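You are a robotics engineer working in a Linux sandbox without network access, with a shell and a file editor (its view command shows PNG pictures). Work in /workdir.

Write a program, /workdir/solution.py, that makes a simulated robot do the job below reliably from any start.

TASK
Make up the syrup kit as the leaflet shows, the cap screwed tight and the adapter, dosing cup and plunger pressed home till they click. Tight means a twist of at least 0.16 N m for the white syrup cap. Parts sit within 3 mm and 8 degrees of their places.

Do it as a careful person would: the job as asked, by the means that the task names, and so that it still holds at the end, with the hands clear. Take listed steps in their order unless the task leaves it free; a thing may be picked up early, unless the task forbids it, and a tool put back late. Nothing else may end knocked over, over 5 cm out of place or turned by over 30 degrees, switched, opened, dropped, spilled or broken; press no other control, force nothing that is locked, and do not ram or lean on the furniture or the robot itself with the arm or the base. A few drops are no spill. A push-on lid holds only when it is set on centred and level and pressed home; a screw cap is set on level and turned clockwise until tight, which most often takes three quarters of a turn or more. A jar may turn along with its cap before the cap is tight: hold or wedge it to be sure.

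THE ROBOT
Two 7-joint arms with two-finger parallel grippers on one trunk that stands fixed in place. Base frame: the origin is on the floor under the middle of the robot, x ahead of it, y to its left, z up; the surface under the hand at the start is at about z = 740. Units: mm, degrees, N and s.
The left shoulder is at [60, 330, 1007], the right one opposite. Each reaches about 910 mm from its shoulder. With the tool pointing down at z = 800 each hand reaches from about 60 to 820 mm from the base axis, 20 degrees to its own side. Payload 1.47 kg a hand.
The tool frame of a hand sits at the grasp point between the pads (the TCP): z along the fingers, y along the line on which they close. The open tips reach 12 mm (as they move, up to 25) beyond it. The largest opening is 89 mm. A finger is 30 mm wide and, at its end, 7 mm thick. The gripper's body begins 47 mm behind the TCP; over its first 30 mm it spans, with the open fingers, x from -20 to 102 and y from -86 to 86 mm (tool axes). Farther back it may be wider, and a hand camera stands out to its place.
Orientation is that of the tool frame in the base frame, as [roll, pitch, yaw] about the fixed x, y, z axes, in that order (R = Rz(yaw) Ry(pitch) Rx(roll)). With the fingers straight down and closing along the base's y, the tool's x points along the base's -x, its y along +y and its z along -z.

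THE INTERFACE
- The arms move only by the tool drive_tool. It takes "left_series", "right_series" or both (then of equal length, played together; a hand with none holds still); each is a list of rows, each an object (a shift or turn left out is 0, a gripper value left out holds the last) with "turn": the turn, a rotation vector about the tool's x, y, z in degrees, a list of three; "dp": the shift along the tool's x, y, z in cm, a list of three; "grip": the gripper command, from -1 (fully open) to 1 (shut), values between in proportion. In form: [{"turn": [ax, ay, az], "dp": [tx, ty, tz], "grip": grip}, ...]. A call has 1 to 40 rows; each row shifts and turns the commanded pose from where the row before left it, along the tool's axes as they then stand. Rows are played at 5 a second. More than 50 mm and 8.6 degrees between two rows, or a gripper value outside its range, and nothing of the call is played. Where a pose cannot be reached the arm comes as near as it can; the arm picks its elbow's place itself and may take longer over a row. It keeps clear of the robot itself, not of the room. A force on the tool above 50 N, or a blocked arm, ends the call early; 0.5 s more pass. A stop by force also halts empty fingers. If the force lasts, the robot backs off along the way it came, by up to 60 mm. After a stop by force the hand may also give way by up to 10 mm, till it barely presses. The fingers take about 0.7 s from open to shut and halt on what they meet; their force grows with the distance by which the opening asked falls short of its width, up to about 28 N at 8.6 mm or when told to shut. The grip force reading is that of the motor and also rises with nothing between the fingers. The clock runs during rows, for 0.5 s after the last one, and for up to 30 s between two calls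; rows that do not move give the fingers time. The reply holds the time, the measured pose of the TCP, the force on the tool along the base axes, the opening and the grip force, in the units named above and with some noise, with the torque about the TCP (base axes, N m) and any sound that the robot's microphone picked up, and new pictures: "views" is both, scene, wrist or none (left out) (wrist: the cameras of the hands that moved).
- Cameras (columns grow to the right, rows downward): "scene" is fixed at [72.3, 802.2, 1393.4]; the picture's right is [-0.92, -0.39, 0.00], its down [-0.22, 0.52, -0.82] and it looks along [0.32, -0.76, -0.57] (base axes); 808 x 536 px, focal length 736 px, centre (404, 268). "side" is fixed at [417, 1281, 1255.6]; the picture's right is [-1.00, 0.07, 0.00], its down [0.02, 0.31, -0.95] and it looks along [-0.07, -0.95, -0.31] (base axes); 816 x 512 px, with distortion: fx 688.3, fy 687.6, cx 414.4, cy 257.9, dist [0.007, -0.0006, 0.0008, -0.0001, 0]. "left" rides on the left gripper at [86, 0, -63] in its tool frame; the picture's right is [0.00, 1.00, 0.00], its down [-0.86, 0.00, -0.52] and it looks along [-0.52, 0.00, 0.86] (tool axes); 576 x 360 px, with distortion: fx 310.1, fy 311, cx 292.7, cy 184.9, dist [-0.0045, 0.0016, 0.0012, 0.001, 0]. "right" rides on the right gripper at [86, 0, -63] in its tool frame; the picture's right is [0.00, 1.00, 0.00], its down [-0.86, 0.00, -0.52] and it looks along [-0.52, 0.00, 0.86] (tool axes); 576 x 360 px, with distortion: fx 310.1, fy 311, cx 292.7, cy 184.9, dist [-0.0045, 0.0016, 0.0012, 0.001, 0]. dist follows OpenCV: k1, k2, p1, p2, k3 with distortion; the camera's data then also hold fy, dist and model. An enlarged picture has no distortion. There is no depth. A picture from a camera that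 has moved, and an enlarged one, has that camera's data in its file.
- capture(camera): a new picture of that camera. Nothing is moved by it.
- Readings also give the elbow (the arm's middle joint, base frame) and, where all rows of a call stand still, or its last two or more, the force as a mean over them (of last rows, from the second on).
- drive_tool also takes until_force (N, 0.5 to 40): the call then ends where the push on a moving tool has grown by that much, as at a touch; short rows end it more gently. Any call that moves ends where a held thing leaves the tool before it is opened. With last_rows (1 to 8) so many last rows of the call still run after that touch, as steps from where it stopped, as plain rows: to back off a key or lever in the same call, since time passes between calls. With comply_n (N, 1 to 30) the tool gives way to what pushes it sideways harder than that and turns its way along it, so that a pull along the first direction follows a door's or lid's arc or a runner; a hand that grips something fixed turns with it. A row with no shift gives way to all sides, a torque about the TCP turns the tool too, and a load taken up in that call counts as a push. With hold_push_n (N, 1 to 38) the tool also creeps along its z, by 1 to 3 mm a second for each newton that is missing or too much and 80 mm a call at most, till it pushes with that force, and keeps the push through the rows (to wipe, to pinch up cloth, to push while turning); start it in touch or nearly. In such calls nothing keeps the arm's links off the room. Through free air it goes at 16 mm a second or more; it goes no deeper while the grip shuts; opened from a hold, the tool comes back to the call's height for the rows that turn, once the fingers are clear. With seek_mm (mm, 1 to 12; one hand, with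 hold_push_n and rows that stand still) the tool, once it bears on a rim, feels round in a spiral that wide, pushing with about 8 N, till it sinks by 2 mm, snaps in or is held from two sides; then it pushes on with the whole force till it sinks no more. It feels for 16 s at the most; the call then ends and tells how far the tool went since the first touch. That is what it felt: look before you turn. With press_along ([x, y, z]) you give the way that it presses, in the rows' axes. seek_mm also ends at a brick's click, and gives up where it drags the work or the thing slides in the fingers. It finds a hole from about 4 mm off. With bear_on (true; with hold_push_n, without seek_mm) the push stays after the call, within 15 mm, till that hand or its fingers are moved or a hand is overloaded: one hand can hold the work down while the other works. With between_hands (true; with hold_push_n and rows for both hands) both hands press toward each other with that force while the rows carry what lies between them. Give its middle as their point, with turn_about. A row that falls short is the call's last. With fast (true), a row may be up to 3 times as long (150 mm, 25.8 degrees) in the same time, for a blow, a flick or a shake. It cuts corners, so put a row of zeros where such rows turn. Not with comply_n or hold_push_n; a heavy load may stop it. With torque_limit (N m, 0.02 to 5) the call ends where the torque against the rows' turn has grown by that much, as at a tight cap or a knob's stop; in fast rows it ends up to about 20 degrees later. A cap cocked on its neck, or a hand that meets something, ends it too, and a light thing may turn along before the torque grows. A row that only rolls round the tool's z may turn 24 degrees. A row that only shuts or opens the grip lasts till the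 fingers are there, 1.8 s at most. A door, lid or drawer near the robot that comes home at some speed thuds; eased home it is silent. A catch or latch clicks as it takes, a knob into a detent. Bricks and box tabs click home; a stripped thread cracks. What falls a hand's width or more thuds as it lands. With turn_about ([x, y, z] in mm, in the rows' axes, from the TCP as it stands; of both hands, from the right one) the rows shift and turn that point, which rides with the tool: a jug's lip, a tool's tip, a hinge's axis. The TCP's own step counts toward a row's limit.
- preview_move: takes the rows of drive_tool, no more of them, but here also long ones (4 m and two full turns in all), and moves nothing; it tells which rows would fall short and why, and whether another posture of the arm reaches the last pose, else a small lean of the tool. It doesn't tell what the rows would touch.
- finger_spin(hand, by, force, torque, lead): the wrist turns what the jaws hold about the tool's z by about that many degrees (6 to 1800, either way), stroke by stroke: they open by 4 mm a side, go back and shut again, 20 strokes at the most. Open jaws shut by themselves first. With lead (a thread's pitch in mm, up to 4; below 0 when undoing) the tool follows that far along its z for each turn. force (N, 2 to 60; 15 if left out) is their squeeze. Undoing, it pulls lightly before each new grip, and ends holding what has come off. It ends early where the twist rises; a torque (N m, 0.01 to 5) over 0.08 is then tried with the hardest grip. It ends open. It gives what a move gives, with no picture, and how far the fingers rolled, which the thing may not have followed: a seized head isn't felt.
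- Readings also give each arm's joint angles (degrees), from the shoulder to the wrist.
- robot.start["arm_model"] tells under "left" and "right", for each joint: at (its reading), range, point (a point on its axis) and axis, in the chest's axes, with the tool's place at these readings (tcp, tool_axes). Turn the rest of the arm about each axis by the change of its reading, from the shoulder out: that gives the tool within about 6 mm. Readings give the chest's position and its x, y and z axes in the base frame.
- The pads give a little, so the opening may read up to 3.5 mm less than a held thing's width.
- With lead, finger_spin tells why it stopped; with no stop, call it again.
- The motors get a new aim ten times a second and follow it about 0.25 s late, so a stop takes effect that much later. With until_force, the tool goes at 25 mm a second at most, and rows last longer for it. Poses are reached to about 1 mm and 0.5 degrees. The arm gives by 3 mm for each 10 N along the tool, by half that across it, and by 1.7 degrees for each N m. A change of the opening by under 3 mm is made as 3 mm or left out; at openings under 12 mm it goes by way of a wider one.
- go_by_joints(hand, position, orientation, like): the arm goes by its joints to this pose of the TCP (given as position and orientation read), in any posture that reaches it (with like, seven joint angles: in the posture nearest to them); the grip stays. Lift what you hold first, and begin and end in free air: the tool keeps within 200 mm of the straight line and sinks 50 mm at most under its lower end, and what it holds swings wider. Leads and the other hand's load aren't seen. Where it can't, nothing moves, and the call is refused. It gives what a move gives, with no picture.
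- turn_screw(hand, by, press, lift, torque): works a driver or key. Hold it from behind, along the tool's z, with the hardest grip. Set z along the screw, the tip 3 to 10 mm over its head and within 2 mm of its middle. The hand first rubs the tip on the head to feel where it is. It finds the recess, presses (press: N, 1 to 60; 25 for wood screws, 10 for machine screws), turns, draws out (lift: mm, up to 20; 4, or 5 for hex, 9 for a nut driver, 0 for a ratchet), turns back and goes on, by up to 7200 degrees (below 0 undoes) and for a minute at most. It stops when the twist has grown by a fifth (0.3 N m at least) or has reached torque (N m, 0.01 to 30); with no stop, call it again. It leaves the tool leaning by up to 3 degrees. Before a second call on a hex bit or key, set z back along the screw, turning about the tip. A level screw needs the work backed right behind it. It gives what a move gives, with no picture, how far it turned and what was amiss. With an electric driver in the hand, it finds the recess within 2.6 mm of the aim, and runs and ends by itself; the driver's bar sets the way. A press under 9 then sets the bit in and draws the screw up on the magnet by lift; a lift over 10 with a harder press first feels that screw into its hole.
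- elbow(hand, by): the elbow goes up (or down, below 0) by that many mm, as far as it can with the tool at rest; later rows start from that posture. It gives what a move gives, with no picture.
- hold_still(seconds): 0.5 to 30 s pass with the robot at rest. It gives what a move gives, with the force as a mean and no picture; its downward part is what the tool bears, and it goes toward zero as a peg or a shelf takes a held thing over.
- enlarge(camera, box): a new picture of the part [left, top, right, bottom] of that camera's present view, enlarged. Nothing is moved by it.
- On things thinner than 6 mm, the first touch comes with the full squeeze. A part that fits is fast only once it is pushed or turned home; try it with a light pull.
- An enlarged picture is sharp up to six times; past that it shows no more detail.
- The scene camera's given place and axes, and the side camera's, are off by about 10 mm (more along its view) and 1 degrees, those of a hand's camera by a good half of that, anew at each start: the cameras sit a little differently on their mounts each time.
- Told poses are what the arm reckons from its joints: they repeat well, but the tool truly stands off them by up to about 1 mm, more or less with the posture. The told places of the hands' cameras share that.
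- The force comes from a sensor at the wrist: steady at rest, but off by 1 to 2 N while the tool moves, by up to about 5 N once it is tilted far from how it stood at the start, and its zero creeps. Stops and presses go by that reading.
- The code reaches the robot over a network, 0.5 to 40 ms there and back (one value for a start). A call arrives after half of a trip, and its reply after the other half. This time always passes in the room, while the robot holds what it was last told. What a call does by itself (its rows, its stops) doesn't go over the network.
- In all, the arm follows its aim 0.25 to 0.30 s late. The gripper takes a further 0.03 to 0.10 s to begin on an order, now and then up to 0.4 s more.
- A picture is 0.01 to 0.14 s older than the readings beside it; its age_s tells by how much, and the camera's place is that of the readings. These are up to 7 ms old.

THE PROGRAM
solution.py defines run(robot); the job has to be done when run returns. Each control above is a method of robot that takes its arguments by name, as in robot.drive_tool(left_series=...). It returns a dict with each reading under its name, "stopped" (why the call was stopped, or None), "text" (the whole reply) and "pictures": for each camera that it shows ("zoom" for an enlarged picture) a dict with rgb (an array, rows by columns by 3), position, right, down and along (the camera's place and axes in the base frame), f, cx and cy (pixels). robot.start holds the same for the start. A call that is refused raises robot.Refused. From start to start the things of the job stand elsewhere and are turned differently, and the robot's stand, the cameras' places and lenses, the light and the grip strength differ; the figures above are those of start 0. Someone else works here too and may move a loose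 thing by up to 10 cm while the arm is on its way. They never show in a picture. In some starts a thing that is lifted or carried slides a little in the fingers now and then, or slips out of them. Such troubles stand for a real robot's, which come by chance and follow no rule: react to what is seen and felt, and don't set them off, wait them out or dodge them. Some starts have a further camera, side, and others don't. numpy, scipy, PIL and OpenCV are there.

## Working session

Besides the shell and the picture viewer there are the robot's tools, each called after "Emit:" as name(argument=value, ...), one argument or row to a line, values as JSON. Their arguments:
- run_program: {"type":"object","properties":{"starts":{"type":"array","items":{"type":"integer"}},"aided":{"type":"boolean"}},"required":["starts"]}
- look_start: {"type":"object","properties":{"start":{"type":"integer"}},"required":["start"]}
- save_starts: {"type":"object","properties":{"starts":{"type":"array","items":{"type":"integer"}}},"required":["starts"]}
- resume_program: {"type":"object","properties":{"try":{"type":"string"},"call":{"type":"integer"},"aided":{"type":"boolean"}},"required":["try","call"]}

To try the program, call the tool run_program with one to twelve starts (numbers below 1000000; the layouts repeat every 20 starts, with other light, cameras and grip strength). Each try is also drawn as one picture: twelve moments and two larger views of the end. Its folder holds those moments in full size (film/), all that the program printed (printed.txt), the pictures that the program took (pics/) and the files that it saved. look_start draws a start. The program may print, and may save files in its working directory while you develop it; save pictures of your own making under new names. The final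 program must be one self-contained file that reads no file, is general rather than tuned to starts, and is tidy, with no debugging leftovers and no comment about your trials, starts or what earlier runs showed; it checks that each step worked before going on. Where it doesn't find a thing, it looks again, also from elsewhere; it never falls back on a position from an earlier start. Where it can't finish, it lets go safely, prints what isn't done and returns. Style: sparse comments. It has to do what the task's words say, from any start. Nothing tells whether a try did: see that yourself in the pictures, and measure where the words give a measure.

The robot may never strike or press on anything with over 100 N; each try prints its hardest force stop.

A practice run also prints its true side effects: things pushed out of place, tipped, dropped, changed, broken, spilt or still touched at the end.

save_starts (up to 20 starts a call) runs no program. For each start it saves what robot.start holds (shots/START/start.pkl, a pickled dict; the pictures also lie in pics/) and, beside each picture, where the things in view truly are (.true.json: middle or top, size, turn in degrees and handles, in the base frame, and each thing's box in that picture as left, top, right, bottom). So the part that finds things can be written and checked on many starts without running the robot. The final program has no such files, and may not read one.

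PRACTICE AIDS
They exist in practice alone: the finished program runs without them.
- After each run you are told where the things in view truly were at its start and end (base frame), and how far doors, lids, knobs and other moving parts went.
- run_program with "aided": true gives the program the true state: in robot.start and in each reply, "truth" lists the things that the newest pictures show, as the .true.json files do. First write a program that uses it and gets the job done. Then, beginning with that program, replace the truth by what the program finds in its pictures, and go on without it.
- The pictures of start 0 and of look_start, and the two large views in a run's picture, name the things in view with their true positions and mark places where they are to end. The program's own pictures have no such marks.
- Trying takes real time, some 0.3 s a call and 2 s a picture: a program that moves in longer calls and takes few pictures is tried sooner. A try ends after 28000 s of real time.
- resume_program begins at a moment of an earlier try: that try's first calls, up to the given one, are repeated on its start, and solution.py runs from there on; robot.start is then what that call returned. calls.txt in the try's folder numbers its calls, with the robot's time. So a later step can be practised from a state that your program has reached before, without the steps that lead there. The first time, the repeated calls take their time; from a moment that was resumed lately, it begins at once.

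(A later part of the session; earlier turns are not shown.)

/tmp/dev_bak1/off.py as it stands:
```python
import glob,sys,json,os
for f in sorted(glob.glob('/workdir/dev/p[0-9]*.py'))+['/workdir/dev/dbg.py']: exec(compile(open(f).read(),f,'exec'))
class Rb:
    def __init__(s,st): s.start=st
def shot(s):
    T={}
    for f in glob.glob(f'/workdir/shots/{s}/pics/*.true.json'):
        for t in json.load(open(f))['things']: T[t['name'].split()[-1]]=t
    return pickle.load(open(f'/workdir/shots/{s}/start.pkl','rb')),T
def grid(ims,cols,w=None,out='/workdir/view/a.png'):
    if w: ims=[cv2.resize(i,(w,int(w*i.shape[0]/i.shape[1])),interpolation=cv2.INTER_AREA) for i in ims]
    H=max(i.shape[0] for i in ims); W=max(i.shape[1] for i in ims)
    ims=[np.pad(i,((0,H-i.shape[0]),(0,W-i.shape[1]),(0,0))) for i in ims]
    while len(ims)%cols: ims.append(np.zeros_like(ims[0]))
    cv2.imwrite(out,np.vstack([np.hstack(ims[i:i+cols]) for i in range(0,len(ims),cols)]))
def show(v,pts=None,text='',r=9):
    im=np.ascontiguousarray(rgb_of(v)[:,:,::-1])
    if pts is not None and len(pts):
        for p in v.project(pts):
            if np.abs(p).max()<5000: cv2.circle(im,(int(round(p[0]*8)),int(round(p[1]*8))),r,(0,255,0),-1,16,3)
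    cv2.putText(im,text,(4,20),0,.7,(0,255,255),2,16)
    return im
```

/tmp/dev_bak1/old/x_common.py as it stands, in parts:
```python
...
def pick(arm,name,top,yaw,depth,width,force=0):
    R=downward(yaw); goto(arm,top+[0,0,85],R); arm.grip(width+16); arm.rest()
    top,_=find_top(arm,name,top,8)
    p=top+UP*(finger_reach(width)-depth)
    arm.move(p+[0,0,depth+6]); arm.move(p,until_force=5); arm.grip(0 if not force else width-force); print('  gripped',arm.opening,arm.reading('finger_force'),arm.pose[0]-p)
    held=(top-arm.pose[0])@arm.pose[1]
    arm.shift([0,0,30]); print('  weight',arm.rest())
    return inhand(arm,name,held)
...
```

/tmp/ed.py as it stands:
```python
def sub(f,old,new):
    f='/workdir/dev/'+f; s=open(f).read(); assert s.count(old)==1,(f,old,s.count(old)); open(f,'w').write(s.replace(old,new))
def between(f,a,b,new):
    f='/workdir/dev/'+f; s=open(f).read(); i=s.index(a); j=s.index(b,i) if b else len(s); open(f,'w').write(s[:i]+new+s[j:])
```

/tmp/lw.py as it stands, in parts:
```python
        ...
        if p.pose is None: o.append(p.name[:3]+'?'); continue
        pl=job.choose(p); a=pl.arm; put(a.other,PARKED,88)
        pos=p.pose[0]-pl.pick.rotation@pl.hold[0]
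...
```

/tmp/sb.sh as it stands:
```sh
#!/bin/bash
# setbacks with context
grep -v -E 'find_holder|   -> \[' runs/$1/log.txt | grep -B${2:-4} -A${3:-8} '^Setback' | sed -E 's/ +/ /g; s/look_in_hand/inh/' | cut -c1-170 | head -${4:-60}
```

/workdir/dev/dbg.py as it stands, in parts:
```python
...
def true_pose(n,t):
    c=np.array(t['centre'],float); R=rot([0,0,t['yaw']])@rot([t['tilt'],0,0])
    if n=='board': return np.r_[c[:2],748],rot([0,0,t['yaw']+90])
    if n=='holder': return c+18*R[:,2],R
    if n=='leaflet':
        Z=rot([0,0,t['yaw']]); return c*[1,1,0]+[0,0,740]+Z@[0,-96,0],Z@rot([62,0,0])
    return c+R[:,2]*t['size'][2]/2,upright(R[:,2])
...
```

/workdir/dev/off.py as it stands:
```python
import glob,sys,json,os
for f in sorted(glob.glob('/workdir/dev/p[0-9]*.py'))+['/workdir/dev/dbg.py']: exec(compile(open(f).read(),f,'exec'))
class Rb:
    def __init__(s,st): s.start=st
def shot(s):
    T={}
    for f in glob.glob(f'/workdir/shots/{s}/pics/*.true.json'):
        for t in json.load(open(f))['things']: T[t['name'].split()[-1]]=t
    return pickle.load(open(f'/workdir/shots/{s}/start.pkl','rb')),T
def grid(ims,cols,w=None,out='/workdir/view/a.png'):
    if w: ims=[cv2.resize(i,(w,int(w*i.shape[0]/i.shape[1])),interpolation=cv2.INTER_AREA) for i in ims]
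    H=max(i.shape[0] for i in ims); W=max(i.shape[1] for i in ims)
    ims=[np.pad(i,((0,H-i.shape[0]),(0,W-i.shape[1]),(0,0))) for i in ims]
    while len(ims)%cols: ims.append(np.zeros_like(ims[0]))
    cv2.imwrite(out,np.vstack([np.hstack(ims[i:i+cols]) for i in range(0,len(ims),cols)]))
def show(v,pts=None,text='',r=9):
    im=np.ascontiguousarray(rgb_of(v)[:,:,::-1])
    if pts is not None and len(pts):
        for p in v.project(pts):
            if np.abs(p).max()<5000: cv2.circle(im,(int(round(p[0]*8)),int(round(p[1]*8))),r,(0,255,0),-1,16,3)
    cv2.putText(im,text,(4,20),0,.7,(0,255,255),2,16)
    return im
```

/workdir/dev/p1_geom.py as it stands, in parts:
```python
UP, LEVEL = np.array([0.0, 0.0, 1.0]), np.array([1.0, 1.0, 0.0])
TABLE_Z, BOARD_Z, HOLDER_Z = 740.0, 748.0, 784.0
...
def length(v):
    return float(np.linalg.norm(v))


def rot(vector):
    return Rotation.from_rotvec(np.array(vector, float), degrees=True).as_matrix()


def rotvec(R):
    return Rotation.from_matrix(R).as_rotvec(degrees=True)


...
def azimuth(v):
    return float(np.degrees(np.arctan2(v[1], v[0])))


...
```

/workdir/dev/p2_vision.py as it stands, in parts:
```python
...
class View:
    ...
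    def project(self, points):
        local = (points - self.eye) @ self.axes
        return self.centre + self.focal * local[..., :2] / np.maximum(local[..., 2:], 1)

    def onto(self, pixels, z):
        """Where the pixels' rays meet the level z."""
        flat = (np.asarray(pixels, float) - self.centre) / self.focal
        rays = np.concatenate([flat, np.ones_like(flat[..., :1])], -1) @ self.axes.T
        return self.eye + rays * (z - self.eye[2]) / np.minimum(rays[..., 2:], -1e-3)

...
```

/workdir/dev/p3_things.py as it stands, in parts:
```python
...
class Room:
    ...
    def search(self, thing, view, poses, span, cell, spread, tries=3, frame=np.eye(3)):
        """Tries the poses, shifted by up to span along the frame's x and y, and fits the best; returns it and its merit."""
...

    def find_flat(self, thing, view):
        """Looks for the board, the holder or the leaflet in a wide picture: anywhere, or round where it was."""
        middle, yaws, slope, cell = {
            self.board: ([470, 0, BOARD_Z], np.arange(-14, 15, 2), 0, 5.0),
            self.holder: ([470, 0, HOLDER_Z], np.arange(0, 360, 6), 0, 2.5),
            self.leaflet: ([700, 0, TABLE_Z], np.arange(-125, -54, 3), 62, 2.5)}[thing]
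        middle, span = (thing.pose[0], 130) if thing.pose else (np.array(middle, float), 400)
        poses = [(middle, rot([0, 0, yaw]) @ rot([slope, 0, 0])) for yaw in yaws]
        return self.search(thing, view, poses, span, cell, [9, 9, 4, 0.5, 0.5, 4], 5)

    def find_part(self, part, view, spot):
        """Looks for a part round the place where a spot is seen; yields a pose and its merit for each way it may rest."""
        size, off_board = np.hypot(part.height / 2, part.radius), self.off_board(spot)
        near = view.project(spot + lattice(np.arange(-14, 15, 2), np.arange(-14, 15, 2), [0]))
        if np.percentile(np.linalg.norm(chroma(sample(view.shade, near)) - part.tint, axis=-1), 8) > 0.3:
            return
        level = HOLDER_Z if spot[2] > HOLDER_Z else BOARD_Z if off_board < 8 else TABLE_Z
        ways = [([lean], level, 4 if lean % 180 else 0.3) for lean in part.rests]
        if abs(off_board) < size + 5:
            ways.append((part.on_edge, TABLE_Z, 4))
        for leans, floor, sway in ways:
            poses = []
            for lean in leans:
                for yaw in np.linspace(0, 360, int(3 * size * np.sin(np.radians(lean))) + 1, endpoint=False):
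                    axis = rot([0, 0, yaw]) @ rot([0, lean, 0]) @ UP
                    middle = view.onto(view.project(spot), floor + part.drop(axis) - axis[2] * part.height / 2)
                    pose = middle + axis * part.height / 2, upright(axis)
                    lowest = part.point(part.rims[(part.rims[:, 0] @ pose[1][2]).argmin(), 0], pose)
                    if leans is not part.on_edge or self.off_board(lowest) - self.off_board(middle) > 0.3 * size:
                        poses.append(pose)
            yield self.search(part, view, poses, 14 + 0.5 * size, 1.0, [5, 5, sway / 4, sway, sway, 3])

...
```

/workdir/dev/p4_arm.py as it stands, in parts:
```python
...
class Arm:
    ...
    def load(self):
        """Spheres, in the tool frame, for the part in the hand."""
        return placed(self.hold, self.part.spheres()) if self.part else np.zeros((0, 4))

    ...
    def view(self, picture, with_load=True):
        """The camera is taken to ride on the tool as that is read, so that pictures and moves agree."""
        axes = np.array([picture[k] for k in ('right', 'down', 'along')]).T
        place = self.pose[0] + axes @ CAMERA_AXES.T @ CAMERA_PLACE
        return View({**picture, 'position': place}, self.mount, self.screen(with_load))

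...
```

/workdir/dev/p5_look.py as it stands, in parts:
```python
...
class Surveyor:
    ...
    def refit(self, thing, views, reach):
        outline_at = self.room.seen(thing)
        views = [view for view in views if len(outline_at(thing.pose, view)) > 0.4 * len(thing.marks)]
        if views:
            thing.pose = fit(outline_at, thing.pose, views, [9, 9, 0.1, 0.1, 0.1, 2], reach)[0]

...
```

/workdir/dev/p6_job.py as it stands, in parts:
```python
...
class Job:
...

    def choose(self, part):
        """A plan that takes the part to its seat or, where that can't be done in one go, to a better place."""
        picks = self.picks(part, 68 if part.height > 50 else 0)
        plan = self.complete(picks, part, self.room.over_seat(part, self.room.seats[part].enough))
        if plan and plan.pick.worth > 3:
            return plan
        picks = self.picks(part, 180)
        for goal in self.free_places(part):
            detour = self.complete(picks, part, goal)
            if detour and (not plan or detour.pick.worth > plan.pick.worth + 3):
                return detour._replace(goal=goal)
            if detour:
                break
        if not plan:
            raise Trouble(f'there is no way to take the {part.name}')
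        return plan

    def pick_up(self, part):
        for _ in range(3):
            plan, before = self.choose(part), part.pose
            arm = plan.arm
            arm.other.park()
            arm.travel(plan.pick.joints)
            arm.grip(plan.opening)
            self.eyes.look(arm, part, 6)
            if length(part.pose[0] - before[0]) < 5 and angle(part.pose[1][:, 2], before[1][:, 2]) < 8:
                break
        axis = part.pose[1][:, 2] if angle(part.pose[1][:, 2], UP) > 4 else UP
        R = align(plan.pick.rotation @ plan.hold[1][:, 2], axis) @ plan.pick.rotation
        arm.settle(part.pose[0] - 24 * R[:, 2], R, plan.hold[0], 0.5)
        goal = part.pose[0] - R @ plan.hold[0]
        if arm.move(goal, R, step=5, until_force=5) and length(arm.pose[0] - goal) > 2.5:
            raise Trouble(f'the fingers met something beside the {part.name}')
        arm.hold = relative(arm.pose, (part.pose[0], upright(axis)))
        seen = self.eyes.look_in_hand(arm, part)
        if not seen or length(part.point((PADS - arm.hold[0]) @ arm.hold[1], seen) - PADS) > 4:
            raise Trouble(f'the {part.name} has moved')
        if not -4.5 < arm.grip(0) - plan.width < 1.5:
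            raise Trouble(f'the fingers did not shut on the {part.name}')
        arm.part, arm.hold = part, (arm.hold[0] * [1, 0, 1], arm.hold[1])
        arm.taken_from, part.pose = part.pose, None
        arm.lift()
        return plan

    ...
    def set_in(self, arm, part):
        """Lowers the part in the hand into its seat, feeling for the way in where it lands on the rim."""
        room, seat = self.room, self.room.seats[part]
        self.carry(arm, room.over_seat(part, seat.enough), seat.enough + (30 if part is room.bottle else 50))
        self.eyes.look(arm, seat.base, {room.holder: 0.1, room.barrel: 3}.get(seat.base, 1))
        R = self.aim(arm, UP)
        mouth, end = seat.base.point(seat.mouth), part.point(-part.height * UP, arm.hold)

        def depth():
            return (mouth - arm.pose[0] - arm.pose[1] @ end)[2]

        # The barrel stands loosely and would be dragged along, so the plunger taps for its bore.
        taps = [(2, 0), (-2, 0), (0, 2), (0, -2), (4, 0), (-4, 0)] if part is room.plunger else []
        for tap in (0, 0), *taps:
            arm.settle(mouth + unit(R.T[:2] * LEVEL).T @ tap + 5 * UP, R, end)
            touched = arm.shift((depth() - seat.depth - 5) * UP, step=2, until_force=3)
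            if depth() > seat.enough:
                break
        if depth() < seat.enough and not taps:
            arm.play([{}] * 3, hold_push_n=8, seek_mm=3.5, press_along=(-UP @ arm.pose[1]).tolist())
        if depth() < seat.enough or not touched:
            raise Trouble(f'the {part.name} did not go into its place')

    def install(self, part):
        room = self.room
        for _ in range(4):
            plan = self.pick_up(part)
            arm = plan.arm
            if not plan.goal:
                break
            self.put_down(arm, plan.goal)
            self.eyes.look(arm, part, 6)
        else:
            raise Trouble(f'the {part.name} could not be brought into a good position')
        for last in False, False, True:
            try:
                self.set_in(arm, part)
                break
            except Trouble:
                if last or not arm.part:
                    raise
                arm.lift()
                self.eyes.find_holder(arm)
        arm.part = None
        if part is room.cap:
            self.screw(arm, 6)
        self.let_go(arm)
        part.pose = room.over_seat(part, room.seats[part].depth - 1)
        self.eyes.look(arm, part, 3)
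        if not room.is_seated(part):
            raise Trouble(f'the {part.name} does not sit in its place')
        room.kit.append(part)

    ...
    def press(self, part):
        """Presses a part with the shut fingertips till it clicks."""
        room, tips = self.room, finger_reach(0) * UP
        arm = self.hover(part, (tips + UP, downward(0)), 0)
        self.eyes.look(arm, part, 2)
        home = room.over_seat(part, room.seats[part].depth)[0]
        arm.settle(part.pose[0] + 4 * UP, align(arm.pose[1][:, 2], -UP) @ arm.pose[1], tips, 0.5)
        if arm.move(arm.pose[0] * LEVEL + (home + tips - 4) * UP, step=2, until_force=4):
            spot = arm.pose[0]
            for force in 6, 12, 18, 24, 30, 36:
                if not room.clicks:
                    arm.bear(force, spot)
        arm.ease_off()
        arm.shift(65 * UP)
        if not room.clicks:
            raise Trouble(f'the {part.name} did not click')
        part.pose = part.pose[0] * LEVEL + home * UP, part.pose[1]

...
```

Emit:
run_program(
  starts=[48,68,42,44,50,55,56,57,59,72],
  aided=true,
)

```text
start 48: the program ran to its end; ended at 1377 s after 1201 calls; force stops 0; side effects: none; picture: runs/034_start48/film.png
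truly, at the start (base frame, mm): beige kit holder middle [465.0, 126.0, 766.0], turned -91.0 degrees; brown syrup bottle middle [457.0, 6.0, 795.0], turned 152.0 degrees; oral syringe barrel middle [627.0, 144.0, 750.0], turned -21.0 degrees; teal neck adapter middle [429.0, 420.0, 754.0], turned -100.0 degrees; white syrup cap middle [549.0, 408.0, 758.0], turned -21.0 degrees; clear dosing cup middle [311.0, -39.0, 759.0], turned -128.0 degrees; purple plunger middle [391.0, -48.0, 788.0], turned -91.0 degrees; syrup work board middle [435.0, 126.0, 757.0], turned -91.0 degrees; syrup leaflet middle [744.0, 25.0, 873.0], turned -92.0 degrees
truly, at the end (base frame, mm): beige kit holder middle [468.0, 124.0, 766.0], turned -94.0 degrees; brown syrup bottle middle [470.0, 145.0, 799.0], turned 127.0 degrees; oral syringe barrel middle [466.0, 89.0, 790.0], turned 149.0 degrees; teal neck adapter middle [470.0, 145.0, 841.0], turned 176.0 degrees; white syrup cap middle [470.0, 145.0, 841.0], turned 99.0 degrees; clear dosing cup middle [470.0, 145.0, 842.0], turned -128.0 degrees; purple plunger middle [466.0, 89.0, 803.0], turned -76.0 degrees; syrup work board middle [435.0, 126.0, 757.0], turned -91.0 degrees
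Setback: the barrel is not where it was
Setback: the barrel could not be brought into a good position
The kit is made up.

start 68: the program ran to its end; ended at 707 s after 534 calls; force stops 0; side effects: none; picture: runs/034_start68/film.png
truly, at the start (base frame, mm): beige kit holder middle [465.0, 126.0, 766.0], turned -91.0 degrees; brown syrup bottle middle [457.0, 6.0, 795.0], turned 152.0 degrees; oral syringe barrel middle [627.0, 144.0, 750.0], turned -21.0 degrees; teal neck adapter middle [429.0, 420.0, 754.0], turned -100.0 degrees; white syrup cap middle [549.0, 408.0, 758.0], turned -21.0 degrees; clear dosing cup middle [311.0, -39.0, 759.0], turned -128.0 degrees; purple plunger middle [391.0, -48.0, 788.0], turned -91.0 degrees; syrup work board middle [435.0, 126.0, 757.0], turned -91.0 degrees; syrup leaflet middle [744.0, 25.0, 873.0], turned -92.0 degrees
truly, at the end (base frame, mm): beige kit holder middle [467.0, 125.0, 766.0], turned -95.0 degrees; brown syrup bottle middle [469.0, 146.0, 799.0], turned -97.0 degrees; oral syringe barrel middle [464.0, 90.0, 790.0], turned 65.0 degrees; teal neck adapter middle [469.0, 146.0, 841.0], turned -50.0 degrees; white syrup cap middle [469.0, 146.0, 841.0], turned -139.0 degrees; clear dosing cup middle [469.0, 146.0, 842.0], turned -112.0 degrees; purple plunger middle [464.0, 90.0, 803.0], turned -77.0 degrees; syrup work board middle [435.0, 126.0, 757.0], turned -91.0 degrees
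The kit is made up.

start 42: the program ran to its end; ended at 869 s after 794 calls; force stops 0; side effects: none; picture: runs/034_start42/film.png
truly, at the start (base frame, mm): beige kit holder middle [584.0, -128.0, 766.0], turned -91.0 degrees; brown syrup bottle middle [685.0, -202.0, 795.0], turned 12.0 degrees; oral syringe barrel middle [612.0, -344.0, 758.0], turned 126.0 degrees; teal neck adapter middle [621.0, 143.0, 754.0], turned -53.0 degrees; white syrup cap middle [455.0, -39.0, 758.0], turned -70.0 degrees; clear dosing cup middle [611.0, -415.0, 759.0], turned 85.0 degrees; purple plunger middle [509.0, -301.0, 788.0], turned -91.0 degrees; syrup work board middle [554.0, -127.0, 757.0], turned -91.0 degrees
truly, at the end (base frame, mm): beige kit holder middle [584.0, -127.0, 766.0], turned -91.0 degrees; brown syrup bottle middle [585.0, -105.0, 799.0], turned 28.0 degrees; oral syringe barrel middle [614.0, -348.0, 758.0], turned 126.0 degrees; teal neck adapter middle [585.0, -105.0, 841.0], turned -81.0 degrees; white syrup cap middle [455.0, -39.0, 758.0], turned -70.0 degrees; clear dosing cup middle [611.0, -415.0, 759.0], turned 85.0 degrees; purple plunger middle [509.0, -301.0, 788.0], turned -91.0 degrees
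Setback: the adapter did not click
Setback: the cap was not found
Not done: cap, cup, barrel, plunger

start 44: the program ran to its end; ended at 1232 s after 1123 calls; force stops 0; side effects: none; picture: runs/034_start44/film.png
truly, at the start (base frame, mm): beige kit holder middle [519.0, -74.0, 766.0], turned -91.0 degrees; brown syrup bottle middle [419.0, 206.0, 795.0], turned 22.0 degrees; oral syringe barrel middle [607.0, -251.0, 758.0], turned -57.0 degrees; teal neck adapter middle [406.0, 6.0, 754.0], turned -147.0 degrees; white syrup cap middle [609.0, 221.0, 758.0], turned 88.0 degrees; clear dosing cup middle [461.0, -337.0, 759.0], turned 40.0 degrees; purple plunger middle [445.0, -248.0, 788.0], turned -91.0 degrees; syrup work board middle [489.0, -73.0, 757.0], turned -91.0 degrees; syrup leaflet middle [801.0, -111.0, 873.0], turned -90.0 degrees
truly, at the end (base frame, mm): beige kit holder middle [520.0, -72.0, 766.0], turned -93.0 degrees; brown syrup bottle middle [522.0, -51.0, 799.0], turned -46.0 degrees; oral syringe barrel middle [605.0, -248.0, 758.0], turned -57.0 degrees; teal neck adapter middle [522.0, -51.0, 841.0], turned 162.0 degrees; white syrup cap middle [522.0, -51.0, 841.0], turned -151.0 degrees; clear dosing cup middle [522.0, -51.0, 842.0], turned 90.0 degrees; purple plunger middle [445.0, -248.0, 788.0], turned -91.0 degrees
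Setback: there is no way to take the barrel
Setback: there is no way to take the barrel
Setback: there is no way to take the barrel
Setback: there is no way to take the barrel
Setback: there is no way to take the barrel
Setback: there is no way to take the barrel
Setback: there is no way to take the barrel
Setback: there is no way to take the barrel
Setback: there is no way to take the barrel
Setback: there is no way to take the barrel
Setback: there is no way to take the barrel
Setback: there is no way to take the barrel
Setback: there is no way to take the barrel
Setback: there is no way to take the barrel
Not done: barrel, plunger

start 50: the program ran to its end; ended at 673 s after 517 calls; force stops 0; side effects: none; picture: runs/034_start50/film.png
truly, at the start (base frame, mm): beige kit holder middle [419.0, -191.0, 766.0], turned -94.0 degrees; brown syrup bottle middle [282.0, -110.0, 795.0], turned 127.0 degrees; oral syringe barrel middle [514.0, -176.0, 758.0], turned -167.0 degrees; teal neck adapter middle [447.0, -274.0, 754.0], turned 85.0 degrees; white syrup cap middle [490.0, 87.0, 758.0], turned 55.0 degrees; clear dosing cup middle [517.0, -369.0, 759.0], turned 178.0 degrees; purple plunger middle [336.0, -360.0, 788.0], turned -94.0 degrees; syrup work board middle [389.0, -189.0, 757.0], turned -94.0 degrees; syrup leaflet middle [724.0, -119.0, 873.0], turned -102.0 degrees
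truly, at the end (base frame, mm): beige kit holder middle [422.0, -189.0, 766.0], turned -95.0 degrees; brown syrup bottle middle [425.0, -166.0, 799.0], turned 85.0 degrees; oral syringe barrel middle [419.0, -223.0, 790.0], turned 166.0 degrees; teal neck adapter middle [425.0, -166.0, 841.0], turned 166.0 degrees; white syrup cap middle [425.0, -166.0, 841.0], turned -150.0 degrees; clear dosing cup middle [425.0, -166.0, 842.0], turned -149.0 degrees; purple plunger middle [419.0, -223.0, 803.0], turned -79.0 degrees; syrup work board middle [389.0, -188.0, 757.0], turned -94.0 degrees
The kit is made up.

start 55: the program ran to its end; ended at 770 s after 591 calls; force stops 0; side effects: none; picture: runs/034_start55/film.png
truly, at the start (base frame, mm): beige kit holder middle [570.0, 7.0, 766.0], turned -90.0 degrees; brown syrup bottle middle [430.0, 167.0, 795.0], turned 74.0 degrees; oral syringe barrel middle [453.0, 112.0, 758.0], turned -50.0 degrees; teal neck adapter middle [578.0, 106.0, 754.0], turned -128.0 degrees; white syrup cap middle [579.0, -89.0, 758.0], turned 59.0 degrees; clear dosing cup middle [467.0, -24.0, 759.0], turned -137.0 degrees; purple plunger middle [501.0, -169.0, 788.0], turned -90.0 degrees; syrup work board middle [540.0, 7.0, 757.0], turned -90.0 degrees
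truly, at the end (base frame, mm): beige kit holder middle [573.0, 7.0, 766.0], turned -91.0 degrees; brown syrup bottle middle [574.0, 28.0, 799.0], turned 49.0 degrees; oral syringe barrel middle [571.0, -28.0, 790.0], turned -106.0 degrees; teal neck adapter middle [574.0, 28.0, 841.0], turned 101.0 degrees; white syrup cap middle [574.0, 28.0, 841.0], turned -179.0 degrees; clear dosing cup middle [574.0, 28.0, 842.0], turned -123.0 degrees; purple plunger middle [570.0, -29.0, 803.0], turned -74.0 degrees
The kit is made up.

start 56: the program ran to its end; ended at 690 s after 529 calls; force stops 0; side effects: none; picture: runs/034_start56/film.png
truly, at the start (base frame, mm): beige kit holder middle [422.0, 32.0, 766.0], turned -93.0 degrees; brown syrup bottle middle [322.0, 148.0, 795.0], turned 130.0 degrees; oral syringe barrel middle [388.0, -88.0, 758.0], turned 165.0 degrees; teal neck adapter middle [499.0, 55.0, 754.0], turned 122.0 degrees; white syrup cap middle [501.0, 201.0, 758.0], turned -147.0 degrees; clear dosing cup middle [301.0, 5.0, 759.0], turned -40.0 degrees; purple plunger middle [343.0, -139.0, 788.0], turned -93.0 degrees; syrup work board middle [392.0, 34.0, 757.0], turned -93.0 degrees; syrup leaflet middle [720.0, -92.0, 873.0], turned -103.0 degrees
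truly, at the end (base frame, mm): beige kit holder middle [421.0, 33.0, 766.0], turned -94.0 degrees; brown syrup bottle middle [422.0, 56.0, 799.0], turned 105.0 degrees; oral syringe barrel middle [418.0, -1.0, 790.0], turned -170.0 degrees; teal neck adapter middle [422.0, 56.0, 841.0], turned 67.0 degrees; white syrup cap middle [422.0, 56.0, 841.0], turned 3.0 degrees; clear dosing cup middle [422.0, 56.0, 842.0], turned -22.0 degrees; purple plunger middle [418.0, -1.0, 803.0], turned -78.0 degrees
The kit is made up.

start 57: the program ran to its end; ended at 917 s after 704 calls; force stops 0; side effects: none; picture: runs/034_start57/film.png
truly, at the start (base frame, mm): beige kit holder middle [473.0, -91.0, 766.0], turned -88.0 degrees; brown syrup bottle middle [485.0, -231.0, 795.0], turned -146.0 degrees; oral syringe barrel middle [367.0, -177.0, 758.0], turned 139.0 degrees; teal neck adapter middle [377.0, -106.0, 754.0], turned 69.0 degrees; white syrup cap middle [461.0, 165.0, 758.0], turned -29.0 degrees; clear dosing cup middle [447.0, -323.0, 759.0], turned 122.0 degrees; purple plunger middle [409.0, -268.0, 788.0], turned -88.0 degrees; syrup work board middle [443.0, -92.0, 757.0], turned -88.0 degrees; syrup leaflet middle [766.0, -34.0, 873.0], turned -101.0 degrees
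truly, at the end (base frame, mm): beige kit holder middle [474.0, -93.0, 766.0], turned -94.0 degrees; brown syrup bottle middle [477.0, -71.0, 799.0], turned -25.0 degrees; oral syringe barrel middle [471.0, -127.0, 790.0], turned -136.0 degrees; teal neck adapter middle [477.0, -71.0, 841.0], turned 160.0 degrees; white syrup cap middle [477.0, -71.0, 841.0], turned -109.0 degrees; clear dosing cup middle [477.0, -71.0, 842.0], turned -148.0 degrees; purple plunger middle [470.0, -127.0, 803.0], turned -71.0 degrees
Setback: the bottle slipped out of the fingers
The kit is made up.

start 59: the program ran to its end; ended at 798 s after 634 calls; force stops 0; side effects: none; picture: runs/034_start59/film.png
truly, at the start (base frame, mm): beige kit holder middle [406.0, 21.0, 766.0], turned -93.0 degrees; brown syrup bottle middle [454.0, 309.0, 795.0], turned -36.0 degrees; oral syringe barrel middle [469.0, 202.0, 758.0], turned -69.0 degrees; teal neck adapter middle [362.0, 289.0, 754.0], turned 178.0 degrees; white syrup cap middle [280.0, 150.0, 758.0], turned -58.0 degrees; clear dosing cup middle [247.0, -10.0, 759.0], turned 135.0 degrees; purple plunger middle [328.0, -151.0, 788.0], turned -93.0 degrees; syrup work board middle [376.0, 22.0, 757.0], turned -93.0 degrees; syrup leaflet middle [682.0, 25.0, 873.0], turned -85.0 degrees
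truly, at the end (base frame, mm): beige kit holder middle [410.0, 17.0, 766.0], turned -95.0 degrees; brown syrup bottle middle [412.0, 38.0, 799.0], turned -125.0 degrees; oral syringe barrel middle [407.0, -17.0, 790.0], turned 176.0 degrees; teal neck adapter middle [412.0, 38.0, 841.0], turned 92.0 degrees; white syrup cap middle [412.0, 38.0, 841.0], turned 91.0 degrees; clear dosing cup middle [412.0, 38.0, 842.0], turned 150.0 degrees; purple plunger middle [407.0, -17.0, 803.0], turned -77.0 degrees
Setback: the bottle slipped out of the fingers
The kit is made up.

start 72: the program ran to its end; ended at 725 s after 563 calls; force stops 0; side effects: none; picture: runs/034_start72/film.png
truly, at the start (base frame, mm): beige kit holder middle [451.0, 43.0, 766.0], turned -93.0 degrees; brown syrup bottle middle [351.0, 102.0, 795.0], turned -47.0 degrees; oral syringe barrel middle [423.0, -48.0, 758.0], turned -134.0 degrees; teal neck adapter middle [441.0, 234.0, 754.0], turned -175.0 degrees; white syrup cap middle [376.0, 208.0, 758.0], turned -53.0 degrees; clear dosing cup middle [509.0, -56.0, 759.0], turned 81.0 degrees; purple plunger middle [373.0, -128.0, 788.0], turned -93.0 degrees; syrup work board middle [421.0, 45.0, 757.0], turned -93.0 degrees
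truly, at the end (base frame, mm): beige kit holder middle [448.0, 45.0, 766.0], turned -96.0 degrees; brown syrup bottle middle [451.0, 66.0, 799.0], turned -61.0 degrees; oral syringe barrel middle [445.0, 11.0, 790.0], turned -168.0 degrees; teal neck adapter middle [451.0, 66.0, 841.0], turned 140.0 degrees; white syrup cap middle [451.0, 66.0, 841.0], turned 92.0 degrees; clear dosing cup middle [451.0, 66.0, 842.0], turned 95.0 degrees; purple plunger middle [445.0, 11.0, 803.0], turned -78.0 degrees
The kit is made up.
```

```bash
cd /workdir; /tmp/sb.sh 034_start42 9 22 50; grep -A6 survey runs/034_start42/log.txt | head -7; echo; /tmp/sb.sh 034_start44 3 4 14;  grep -A6 survey runs/034_start44/log.txt | head -7; echo;  /tmp/sb.sh 034_start48 3 32 75
```

```text
 #301 look l adapter sup 0.87 [0.95 0.93] moved [ 0.62 0.51 -0.67] 0.8 err [-1.04 -0.09 -0.6 ] 0.8
 #306 inh l adapter sup 1.00 [1. 1.] moved [-0.07 -0.12 -0.18] 0.2 err [-0.94 0.04 -0.13] 0.2
#308 set_in left adapter
 #316 look l bottle sup 0.75 [0.87 0.88] moved [0.4 0.35 0.84] 0.3 err [-0.12 0.49 -0.26] 0.1
 #318 inh l adapter sup 0.98 [0.96 0.98] moved [-0.09 -0.53 -0.66] 0.2 err [ 0.36 0.13 -0.34] 0.2
 l drive t 425.8 [583.1, -105.7, 869.7] F [-0.4, 0.2, 0.6] Tz 0.0 w 23.7 stop 10 (left): FORCE
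 #332 look l adapter sup 0.85 [0.96 0.88] moved [ 0.31 -0.06 -0.28] 0.2 err [ 0.19 0.43 -1.24] 0.2
#332 press adapter
 #340 look l adapter sup 0.84 [0.96 0.88] moved [0.12 0.03 0.1 ] 0.1 err [ 0.31 0.46 -1.14] 0.2
Setback: the adapter did not click
#344 free_hands
#400 survey 34 views
 adapter [0.76] [0.76] [ 583.12 -106.09 847.32] 0 err [-0.88 -0.09 -2.18] 0.1 KIT
 cap [] [0.28 0.25 0.13 0.13] MISSING
 cup [] [0.24 0.21 0.17 0.15] MISSING
 barrel [0.29] [0.29 0.13 0.11 0.08] [ 644.52 -326.45 759.5 ] 86 err [-0.1 -0.7 -1.82] 2.7 
 plunger [0.63] [0.63 0.52 0. 0. ] [ 509.25 -304.01 821.83] 0 err [ 0.25 -3.01 -6.17] 0.4 
#461 survey 36 views
 cap [] [0.29 0.23 0.15 0.14] MISSING
 cup [] [0.21 0.2 0.17 0.16] MISSING
#461 press adapter
 #471 look r adapter sup 0.87 [0.92 1. ] moved [-0.28 0.09 1.86] 0.3 err [-0.76 0.06 -0.76] 0.3
 r drive t 574.0 [584.1, -105.7, 873.0] F [-0.3, -0.2, 1.5] Tz -0.01 w 0.0 stop 5 (right): FORCE
 r drive t 580.2 [583.8, -105.5, 870.9] F [-1.3, -0.7, 23.2] Tz -0.01 w 0.0 heard: snap
#554 survey 44 views
 cap [] [0.28 0.22 0.11 0.06] MISSING
 cup [] [0.23 0.19 0.17 0.16] MISSING
 barrel [0.38] [0.38 0.23 0.22 0.21] [ 645.67 -326.96 758.5 ] 85 err [ 1.04 -1.21 -2.81] 2.5 
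 plunger [0.52] [0.52 0.48 0.08 0.03] [ 509.89 -303. 820.17] 1 err [ 0.89 -2. -7.83] 0.8 
#618 survey 35 views
 cap [] [0.28 0.26 0.13 0.12] MISSING
 cup [] [0.25 0.17 0.13 0.1 ] MISSING
#666 survey 27 views
 cap [] [0.28 0.26 0.18 0.15] MISSING
 cup [] [0.24 0.23 0.2 0.18] MISSING
#727 survey 36 views
 cap [] [0.29 0.23 0.16 0.14] MISSING
 cup [] [0.21 0.2 0.17 0.14] MISSING
#792 survey 36 views
 cap [] [0.27 0.22 0.19 0.14] MISSING
 cup [] [0.23 0.19 0.18 0.17] MISSING
Setback: the cap was not found
#792 free_hands
Not done: cap, cup, barrel, plunger
#168 survey 52 views
      bottle [] [0.27 0.16 0.13 0.13] MISSING
      adapter [] [0.34 0.13] MISSING
      cap [] [0.27 0.22 0.12 0.1 ] MISSING
      cup [] [0.3  0.23 0.19 0.18] MISSING
      barrel [0.35] [0.35 0.21 0.19 0.16] [ 642.22 -322.28  758.9 ] 85 err [-0.41 -0.53 -2.41] 0.5 
      plunger [0.46] [0.46 0.42 0.1  0.07] [ 509.86 -303.41  818.49] 1 err [ 0.86 -2.41 -9.51] 0.5 

 r drive t 558.4 [521.4, -50.8, 878.1] F [-0.8, 0.1, 0.9] Tz 0.0 w 0.0 stop 4 (right): FORCE
 r drive t 563.0 [520.8, -50.8, 876.2] F [-1.1, -0.9, 17.2] Tz 0.01 w 0.0 heard: snap
#427 pick_up barrel
Setback: there is no way to take the barrel
#427 free_hands
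#485 survey 30 views
 barrel [0.44] [0.44 0.44 0.26 0.19] [ 572.41 -267.45 761.66] 85 err [-0.85 1.16 0.34] 2.1 
 plunger [0.79] [0.79 0.78 0.08] [ 445.64 -247.01 831.21] 0 err [0.64 0.99 3.21] 0.5 
#485 pick_up barrel
Setback: there is no way to take the barrel
#485 free_hands
#532 survey 24 views
 barrel [0.43] [0.43 0.37 0.11 0.1 ] [ 572.78 -266.64 759.76] 85 err [-0.48 1.98 -1.55] 2.0 
 plunger [0.69] [0.69 0.67 0.1 ] [ 446.04 -246.21 829.07] 0 err [1.04 1.79 1.07] 0.0 
#144 survey 52 views
      bottle [0.58] [0.58 0.14 0.13 0.13] [419.39 207.26 842.01] 0 err [0.39 1.26 0.01] 0.4 
      adapter [0.73] [0.73 0.18 0.13] [406.8    7.28 760.57] 0 err [0.8  1.28 0.07] 0.0 
      cap [0.61] [0.61 0.61 0.45 0.44] [609.71 222.71 768.03] 0 err [0.71 1.71 0.03] 0.1 
      cup [0.4] [0.4  0.4  0.29 0.27] [ 461.39 -335.94  768.21] 0 err [ 0.39  1.06 -1.79] 0.1 
      barrel [0.46] [0.46 0.29 0.25 0.24] [ 576.19 -272.23  760.37] 85 err [ 0.94 -0.61 -0.94] 0.2 
      plunger [0.73] [0.73 0.63 0.03 0.  ] [ 446.14 -246.84  828.17] 0 err [1.14 1.16 0.17] 0.4 

#522 pick_up barrel
 #534 look l barrel sup 0.48 [0.59 0.47] moved [ 8.29 -2.82 0.86] 4.7 err [29.43 68.36 1.14] 170.2
 #547 look r barrel sup 0.39 [0.4 0.38] moved [0. 0. 0.] 0.0 err [29.43 68.36 1.14] 170.2
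Setback: the barrel is not where it was
#547 free_hands
#605 survey 30 views
 barrel [] [0.16 0.15 0.14 0.14] MISSING
 plunger [] [0.23] MISSING
#672 survey 40 views
 barrel [] [0.25 0.17 0.14 0.14] MISSING
 plunger [0.72] [0.72 0.7 ] [391.69 -48.96 828.32] 1 err [ 0.69 -0.96 0.32] 1.2 
#730 survey 32 views
 barrel [] [0.23 0.22 0.18 0.16] MISSING
#780 survey 24 views
 barrel [0.3] [0.3 0.24 0.22 0.17] [635.21 178.35 753.24] 82 err [21.8 69.73 0.59] 168.2 
#780 pick_up barrel
 #792 look l barrel sup 0.49 [0.53 0.61] moved [9.07 0.68 0.08] 1.8 err [30.87 70.42 0.68] 168.9
 #805 look r barrel sup 0.41 [0.53 0.41] moved [-0.97 -0.82 0.08] 2.0 err [29.9 69.6 0.75] 170.1
 #812 inh r barrel sup 0.66 [0.66 0.66] moved [ 0.65 -0.2 0.26] 0.4 err [29.93 70.02 0.82] 170.5
#814 put_down right 
 #820 inh r barrel sup 0.34 [0.31 0.34] moved [0. 0. 0.] 0.1 err [-72.21 -13.05 -0.88] 157.2
 r drive t 970.1 [342.6, 139.8, 783.2] F [-0.5, 1.8, 1.1] Tz 0.12 w 15.2 stop 16 (right): FORCE
 #834 look r barrel sup 0.55 [0.69 0.4 ] moved [-0.9 -0.15 -2.26] 1.1 err [-73.64 -12.44 -1.32] 161.8
#834 pick_up barrel
 #846 look l barrel sup 0.59 [0.65 0.67] moved [ 0.49 -0.37 2.48] 0.8 err [-73.15 -12.81 1.16] 161.6
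 #852 inh l barrel sup 0.60 [0.57 0.6 ] moved [-1.2 -0.4 -0.16] 0.3 err [-74.03 -12.56 1.57] 161.7
#854 put_down left 
 #858 inh l barrel sup 0.49 [0.37 0.49] moved [ 0. -0.87 3.31] 4.7 err [-73.37 -9.65 -2.96] 162.5
 l drive t 1018.4 [334.2, 133.4, 781.6] F [-0.2, -0.7, 0.6] Tz -0.01 w 14.8 stop 16 (left): FORCE
 #872 look l barrel sup 0.65 [0.62 0.73] moved [-0.87 -3.55 -1.68] 1.5 err [-73.51 -10.03 0.6 ] 165.6
#872 pick_up barrel
 #880 look l barrel sup 0.60 [0.7 0.67] moved [0.32 0.19 0.69] 0.2 err [-73.19 -9.83 1.29] 165.5
 #885 inh l barrel sup 0.62 [0.55 0.62] moved [-1.03 -0.22 -0.13] 0.3 err [-74.19 -9.71 1.57] 165.6
#887 put_down left 
 #891 inh l barrel sup 0.47 [0.42 0.47] moved [-1.14 0.57 -0.04] 0.2 err [-74.86 -8.55 1.84] 164.3
 l drive t 1056.1 [332.7, 133.7, 780.0] F [-0.2, -1.0, 0.3] Tz 0.01 w 14.8 stop 16 (left): FORCE
--
 #924 inh l barrel sup 0.48 [0.43 0.48] moved [0.9 0.29 0.11] 0.5 err [ -0.51 -13.51 2.24] 19.7
 l drive t 1096.6 [330.8, 132.5, 779.9] F [-0.2, -0.7, 0.5] Tz 0.0 w 14.8 stop 16 (left): FORCE
 #938 look l barrel sup 0.64 [0.72 0.7 ] moved [-0.36 3.36 -0.01] 1.1 err [ 0.74 -6.92 0.95] 10.0
Setback: the barrel could not be brought into a good position
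#938 free_hands
#995 survey 30 views
 barrel [0.37] [0.37 0.37 0.35 0.3 ] [297.48 133.97 758.95] 85 err [ 0.64 -8.25 -2.36] 10.0 
 plunger [] [0.23] MISSING
#1054 survey 32 views
 plunger [0.72] [0.72 0.69] [391.78 -48.98 828.14] 1 err [ 0.78 -0.98 0.14] 1.1 
#1054 pick_up barrel
 #1065 look l barrel sup 0.63 [0.71 0.67] moved [-0.44 1.16 2.74] 0.3 err [ 0.2 -7.09 0.38] 10.0
 #1072 inh l barrel sup 0.69 [0.69 0.65] moved [ 0.56 -0.27 -0.14] 0.1 err [ 0.77 -6.93 0.72] 10.0
#1074 put_down left 
 #1078 inh l barrel sup 0.46 [0.43 0.46] moved [1.39 0.29 0.14] 0.1 err [ 1.73 -6.91 1.15] 10.0
 l drive t 1233.8 [330.6, 133.4, 781.6] F [0.1, -1.0, -0.2] Tz 0.01 w 14.8 stop 16 (left): FORCE
 #1092 look l barrel sup 0.64 [0.71 0.71] moved [-0.78 0.61 0.25] 0.3 err [ 0.04 -7.54 1.1 ] 10.7
#1092 pick_up barrel
 #1104 look r barrel sup 0.46 [0.47 0.5 ] moved [-1.12 0.79 -0.18] 0.4 err [-1.08 -6.75 0.92] 11.0
 #1110 inh r barrel sup 0.67 [0.43 0.67] moved [-2.08 0.23 -0.13] 1.4 err [-3.27 -6.92 -0.06] 11.0
#1112 set_in right barrel
 #1120 look r holder sup 0.72 [0.73 0.5 ] moved [-2.17 -0.28 -1.67] 0.1 err [-0.61 -1.29 -1.83] 0.1
 #1122 inh r barrel sup 0.52 [0.4 0.52] moved [-0.55 0.95 -0.45] 1.0 err [-0.32 -2.53 0.28] 1.3
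 r drive t 1289.0 [481.4, 73.0, 810.4] F [-0.3, 1.6, 0.7] Tz 0.09 w 14.8 stop 20 (right): FORCE
 #1136 look r barrel sup 0.69 [0.62 0.99] moved [ 0.16 -0.46 -0.74] 0.4 err [ 0.17 -1.74 -1.48] 0.4
#1136 pick_up plunger
 #1148 look l plunger sup 0.75 [0.93 0.85] moved [-0.13 0.02 0.8 ] 1.7 err [ 0.65 -0.96 0.94] 0.9
 #1152 inh l plunger sup 0.94 [0.93 0.94] moved [-0.07 -0.19 0.87] 1.2 err [ 0.74 -0.77 0.27] 1.2
#1154 set_in left plunger
 #1162 look l barrel sup 0.77 [0.82 0.93] moved [-0.46 0.75 1.81] 1.0 err [-0.3 -0.99 0.34] 0.9
 #1164 inh l plunger sup 0.82 [0.77 0.82] moved [-0.03 0.34 0.83] 0.3 err [ 0.91 -0.68 -0.08] 0.9
 l drive t 1342.2 [464.6, 89.0, 862.4] F [0.4, -0.7, 0.7] Tz 0.0 w 18.1 stop 37 (left): FORCE
 #1178 look l plunger sup 0.79 [0.68 0.98] moved [-0.1 -0.88 0.39] 0.5 err [ 0.6 -0.87 0.72] 0.5
#1178 press plunger
 #1186 look l plunger sup 0.78 [0.7 0.92] moved [0.01 0.24 0.12] 0.1 err [ 0.61 -0.63 0.84] 0.4
 l drive t 1363.3 [464.7, 87.9, 869.0] F [0.1, -0.7, 1.0] Tz 0.0 w 0.0 stop 5 (left): FORCE
```

```bash
cd /workdir; head -14 runs/034_start42/log.txt | cut -c1-150; sed -n 338,345p runs/034_start42/calls.txt; cat > /tmp/st.py <<'EOF'
exec(open('/workdir/dev/off.py').read())
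for r in sys.argv[1:]:
    d=[d for d in pickle.load(open(f'/workdir/runs/{r}/data.pkl','rb')) if d['kind']=='survey'][0]
    o=[]
    for n in('board','leaflet','holder'):
        p=d['state'][n]
        if n in d['T']:
            t=true_pose(n,d['T'][n]); o.append('%s %s %.1f'%(n,p[0]-t[0],length(rotvec(p[1].T@t[1]))))
        else: o.append('%s at %s'%(n,p[0]))
    print(r,*o)
EOF
python3 /tmp/st.py $(cd runs; ls -d 03[34]*|grep -v 032)
```

```text
#0 free_hands
mount [-0.32  1.26 -6.36 -0.15 -0.18  0.02] err [-0.95  0.71 -0.43] 0.0
mount [-3.45  6.86 -0.64 -0.47 -0.8  -0.02] err [-0.69  0.37 -0.59] 0.0
#93 find_holder left
   -> [ 583.48 -127.55  782.19] err [-0.52  0.45 -1.81] 0.1
#112 find_holder left
   -> [ 582.2  -127.89  782.21] err [-1.8   0.11 -1.79] 0.2
#133 find_holder right
   -> [ 582.2  -127.89  782.21] err [-1.8   0.11 -1.79] 0.2
#152 find_holder right
   -> [ 582.2  -127.89  782.21] err [-1.8   0.11 -1.79] 0.2
#168 survey 52 views
      bottle [] [0.27 0.16 0.13 0.13] MISSING
      adapter [] [0.34 0.13] MISSING
338 438.4 s hold_still
339 438.4 s enlarge
340 439.6 s drive_tool
341 442.7 s drive_tool
342 444.3 s drive_tool
343 445.0 s drive_tool
344 446.3 s drive_tool
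345 448.5 s go_by_joints
033_start41 board [ 0.87 -1.41 -1.24] 0.4 leaflet [-2.22  0.27  1.23] 0.3 holder [-0.89  0.26 -1.85] 0.3
033_start46 board [ 1.    0.55 -1.01] 0.3 leaflet [-0.28  0.22 -0.73] 0.2 holder [ 0.42 -0.31 -0.75] 0.2
033_start48 board [ 1.61 -0.06 -1.32] 0.9 leaflet [-0.77 -1.43  2.11] 0.6 holder [ 1.97 -1.42 -0.32] 0.4
033_start49 board [ 1.42 -1.21 -2.83] 0.5 leaflet [-3.63  0.32  6.12] 0.6 holder [-1.78 -0.36 -2.61] 0.2
033_start51 board [ 0.92  0.54 -1.71] 0.5 leaflet [-0.19  0.02  0.71] 0.1 holder [-0.41 -0.93 -2.58] 0.6
033_start53 board [ 1.73  0.78 -1.67] 0.6 leaflet [-1.46  1.93  3.12] 0.4 holder [-0.76  1.36 -0.19] 0.7
033_start54 board [-0.78 -0.77  1.42] 0.3 leaflet [-3.47  0.83  2.15] 0.4 holder [-0.78 -1.02 -2.28] 0.1
033_start58 board [ 1.29 -1.23 -1.74] 0.4 leaflet [-1.16  0.23  2.67] 0.3 holder [ 0.03 -0.66 -1.65] 0.4
034_start42 board [ 0.33  3.42 -8.91] 0.4 leaflet [-3.83  1.25  1.09] 0.3 holder [-1.8   0.11 -1.79] 0.6
034_start44 board [-0.67 -1.41  6.5 ] 0.3 leaflet [-4.23  2.37 -1.2 ] 1.1 holder [ 0.37  0.67 -0.25] 0.5
034_start48 board [-0.17  4.83  5.1 ] 0.9 leaflet [-3.55  0.75  7.37] 0.7 holder [ 1.81 -1.08 -0.23] 0.3
034_start50 board [ 1.67  0.5  -0.17] 0.2 leaflet [-2.7   1.69  5.03] 0.5 holder [-0.47  1.98 -0.53] 0.2
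034_start55 board [-0.42 -0.78 -0.15] 0.8 leaflet [-3.11  0.44  2.72] 0.1 holder [-0.87  0.1   0.74] 0.3
034_start56 board [ 1.46  1.25 -0.28] 0.3 leaflet [-2.94  3.26  3.74] 0.8 holder [-0.93  1.09 -1.79] 0.3
034_start57 board [0.97 0.27 0.61] 0.3 leaflet [-2.86  1.86  5.67] 0.4 holder [ 0.43  0.09 -1.18] 0.2
034_start59 board [ 2.11 -0.93 -0.04] 0.5 leaflet [-0.09 -0.71 -4.63] 0.4 holder [ 0.62 -0.19 -0.67] 0.3
034_start68 board [ 1.2  -2.11 -4.12] 0.5 leaflet [-1.34 -0.28  0.7 ] 0.2 holder [ 0.3  -1.06 -1.37] 0.2
034_start72 board [ 0.3   0.2  -0.51] 0.8 leaflet [-1.14  1.07 -1.04] 0.2 holder [1.02 0.6  0.3 ] 0.4
```

```bash
cd /workdir; cat > /tmp/e7.py <<'EOF'
exec(open('/tmp/ed.py').read())
between('p3_things.py',"    def find_flat(","    def find_part(",'''    def find_flat(self, thing, view):
        """Looks for the board, the holder or the leaflet in a wide picture: anywhere, or round where it was."""
        ahead, level, yaws, slope, cell = {self.board: (470, BOARD_Z, range(-14, 15, 2), 0, 5.0),
                                           self.holder: (470, HOLDER_Z, range(0, 360, 6), 0, 2.5),
                                           self.leaflet: (700, TABLE_Z, range(-125, -54, 3), 62, 2.5)}[thing]
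        middle, span = (thing.pose[0], 130) if thing.pose else (np.array([ahead, 0, level]), 400)
        poses = [(middle, rot([0, 0, yaw]) @ rot([slope, 0, 0])) for yaw in yaws]
        pose, merit = self.search(thing, view, poses, span, cell, [9, 9, 4, 0.5, 0.5, 4], 5)
        if pose:
            pose = view.onto(view.project(pose[0]), level), rot(azimuth(pose[1][:, 0]) * UP) @ rot([slope, 0, 0])
        return pose, merit

''')
sub('p5_look.py',"[9, 9, 0.1, 0.1, 0.1, 2], reach)","[9, 9, 0.5, 0.1, 0.1, 2], reach)")
sub('p6_job.py',"(depth() - seat.depth - 5) * UP","(depth() - seat.depth - 9) * UP")
sub('p6_job.py',"(home + tips - 4) * UP","(home + tips - 9) * UP")
sub('p6_job.py','''    def choose(self, part):
        """A plan that takes the part to its seat or, where that can't be done in one go, to a better place."""''','''    def choose(self, part, choosy):
        """A plan that takes the part to its seat or, where that can't be done (well) in one go, to a better place."""''')
sub('p6_job.py',"if plan and plan.pick.worth > 3:","if plan and (plan.pick.worth > 3 or not choosy):")
sub('p6_job.py',"def pick_up(self, part):","def pick_up(self, part, choosy):")
sub('p6_job.py',"self.choose(part), part.pose","self.choose(part, choosy), part.pose")
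sub('p6_job.py',"""        for _ in range(4):
            plan = self.pick_up(part)
""","""        for choosy in True, False, False:
            plan = self.pick_up(part, choosy)
""")
EOF
python3 /tmp/e7.py; sed -i 's/job.choose(p)/job.choose(p,True)/' /tmp/pl.py /tmp/lw.py; dev/mk.sh dev/dbg.py dev/dbg2.py
```

```text
(no output)
```

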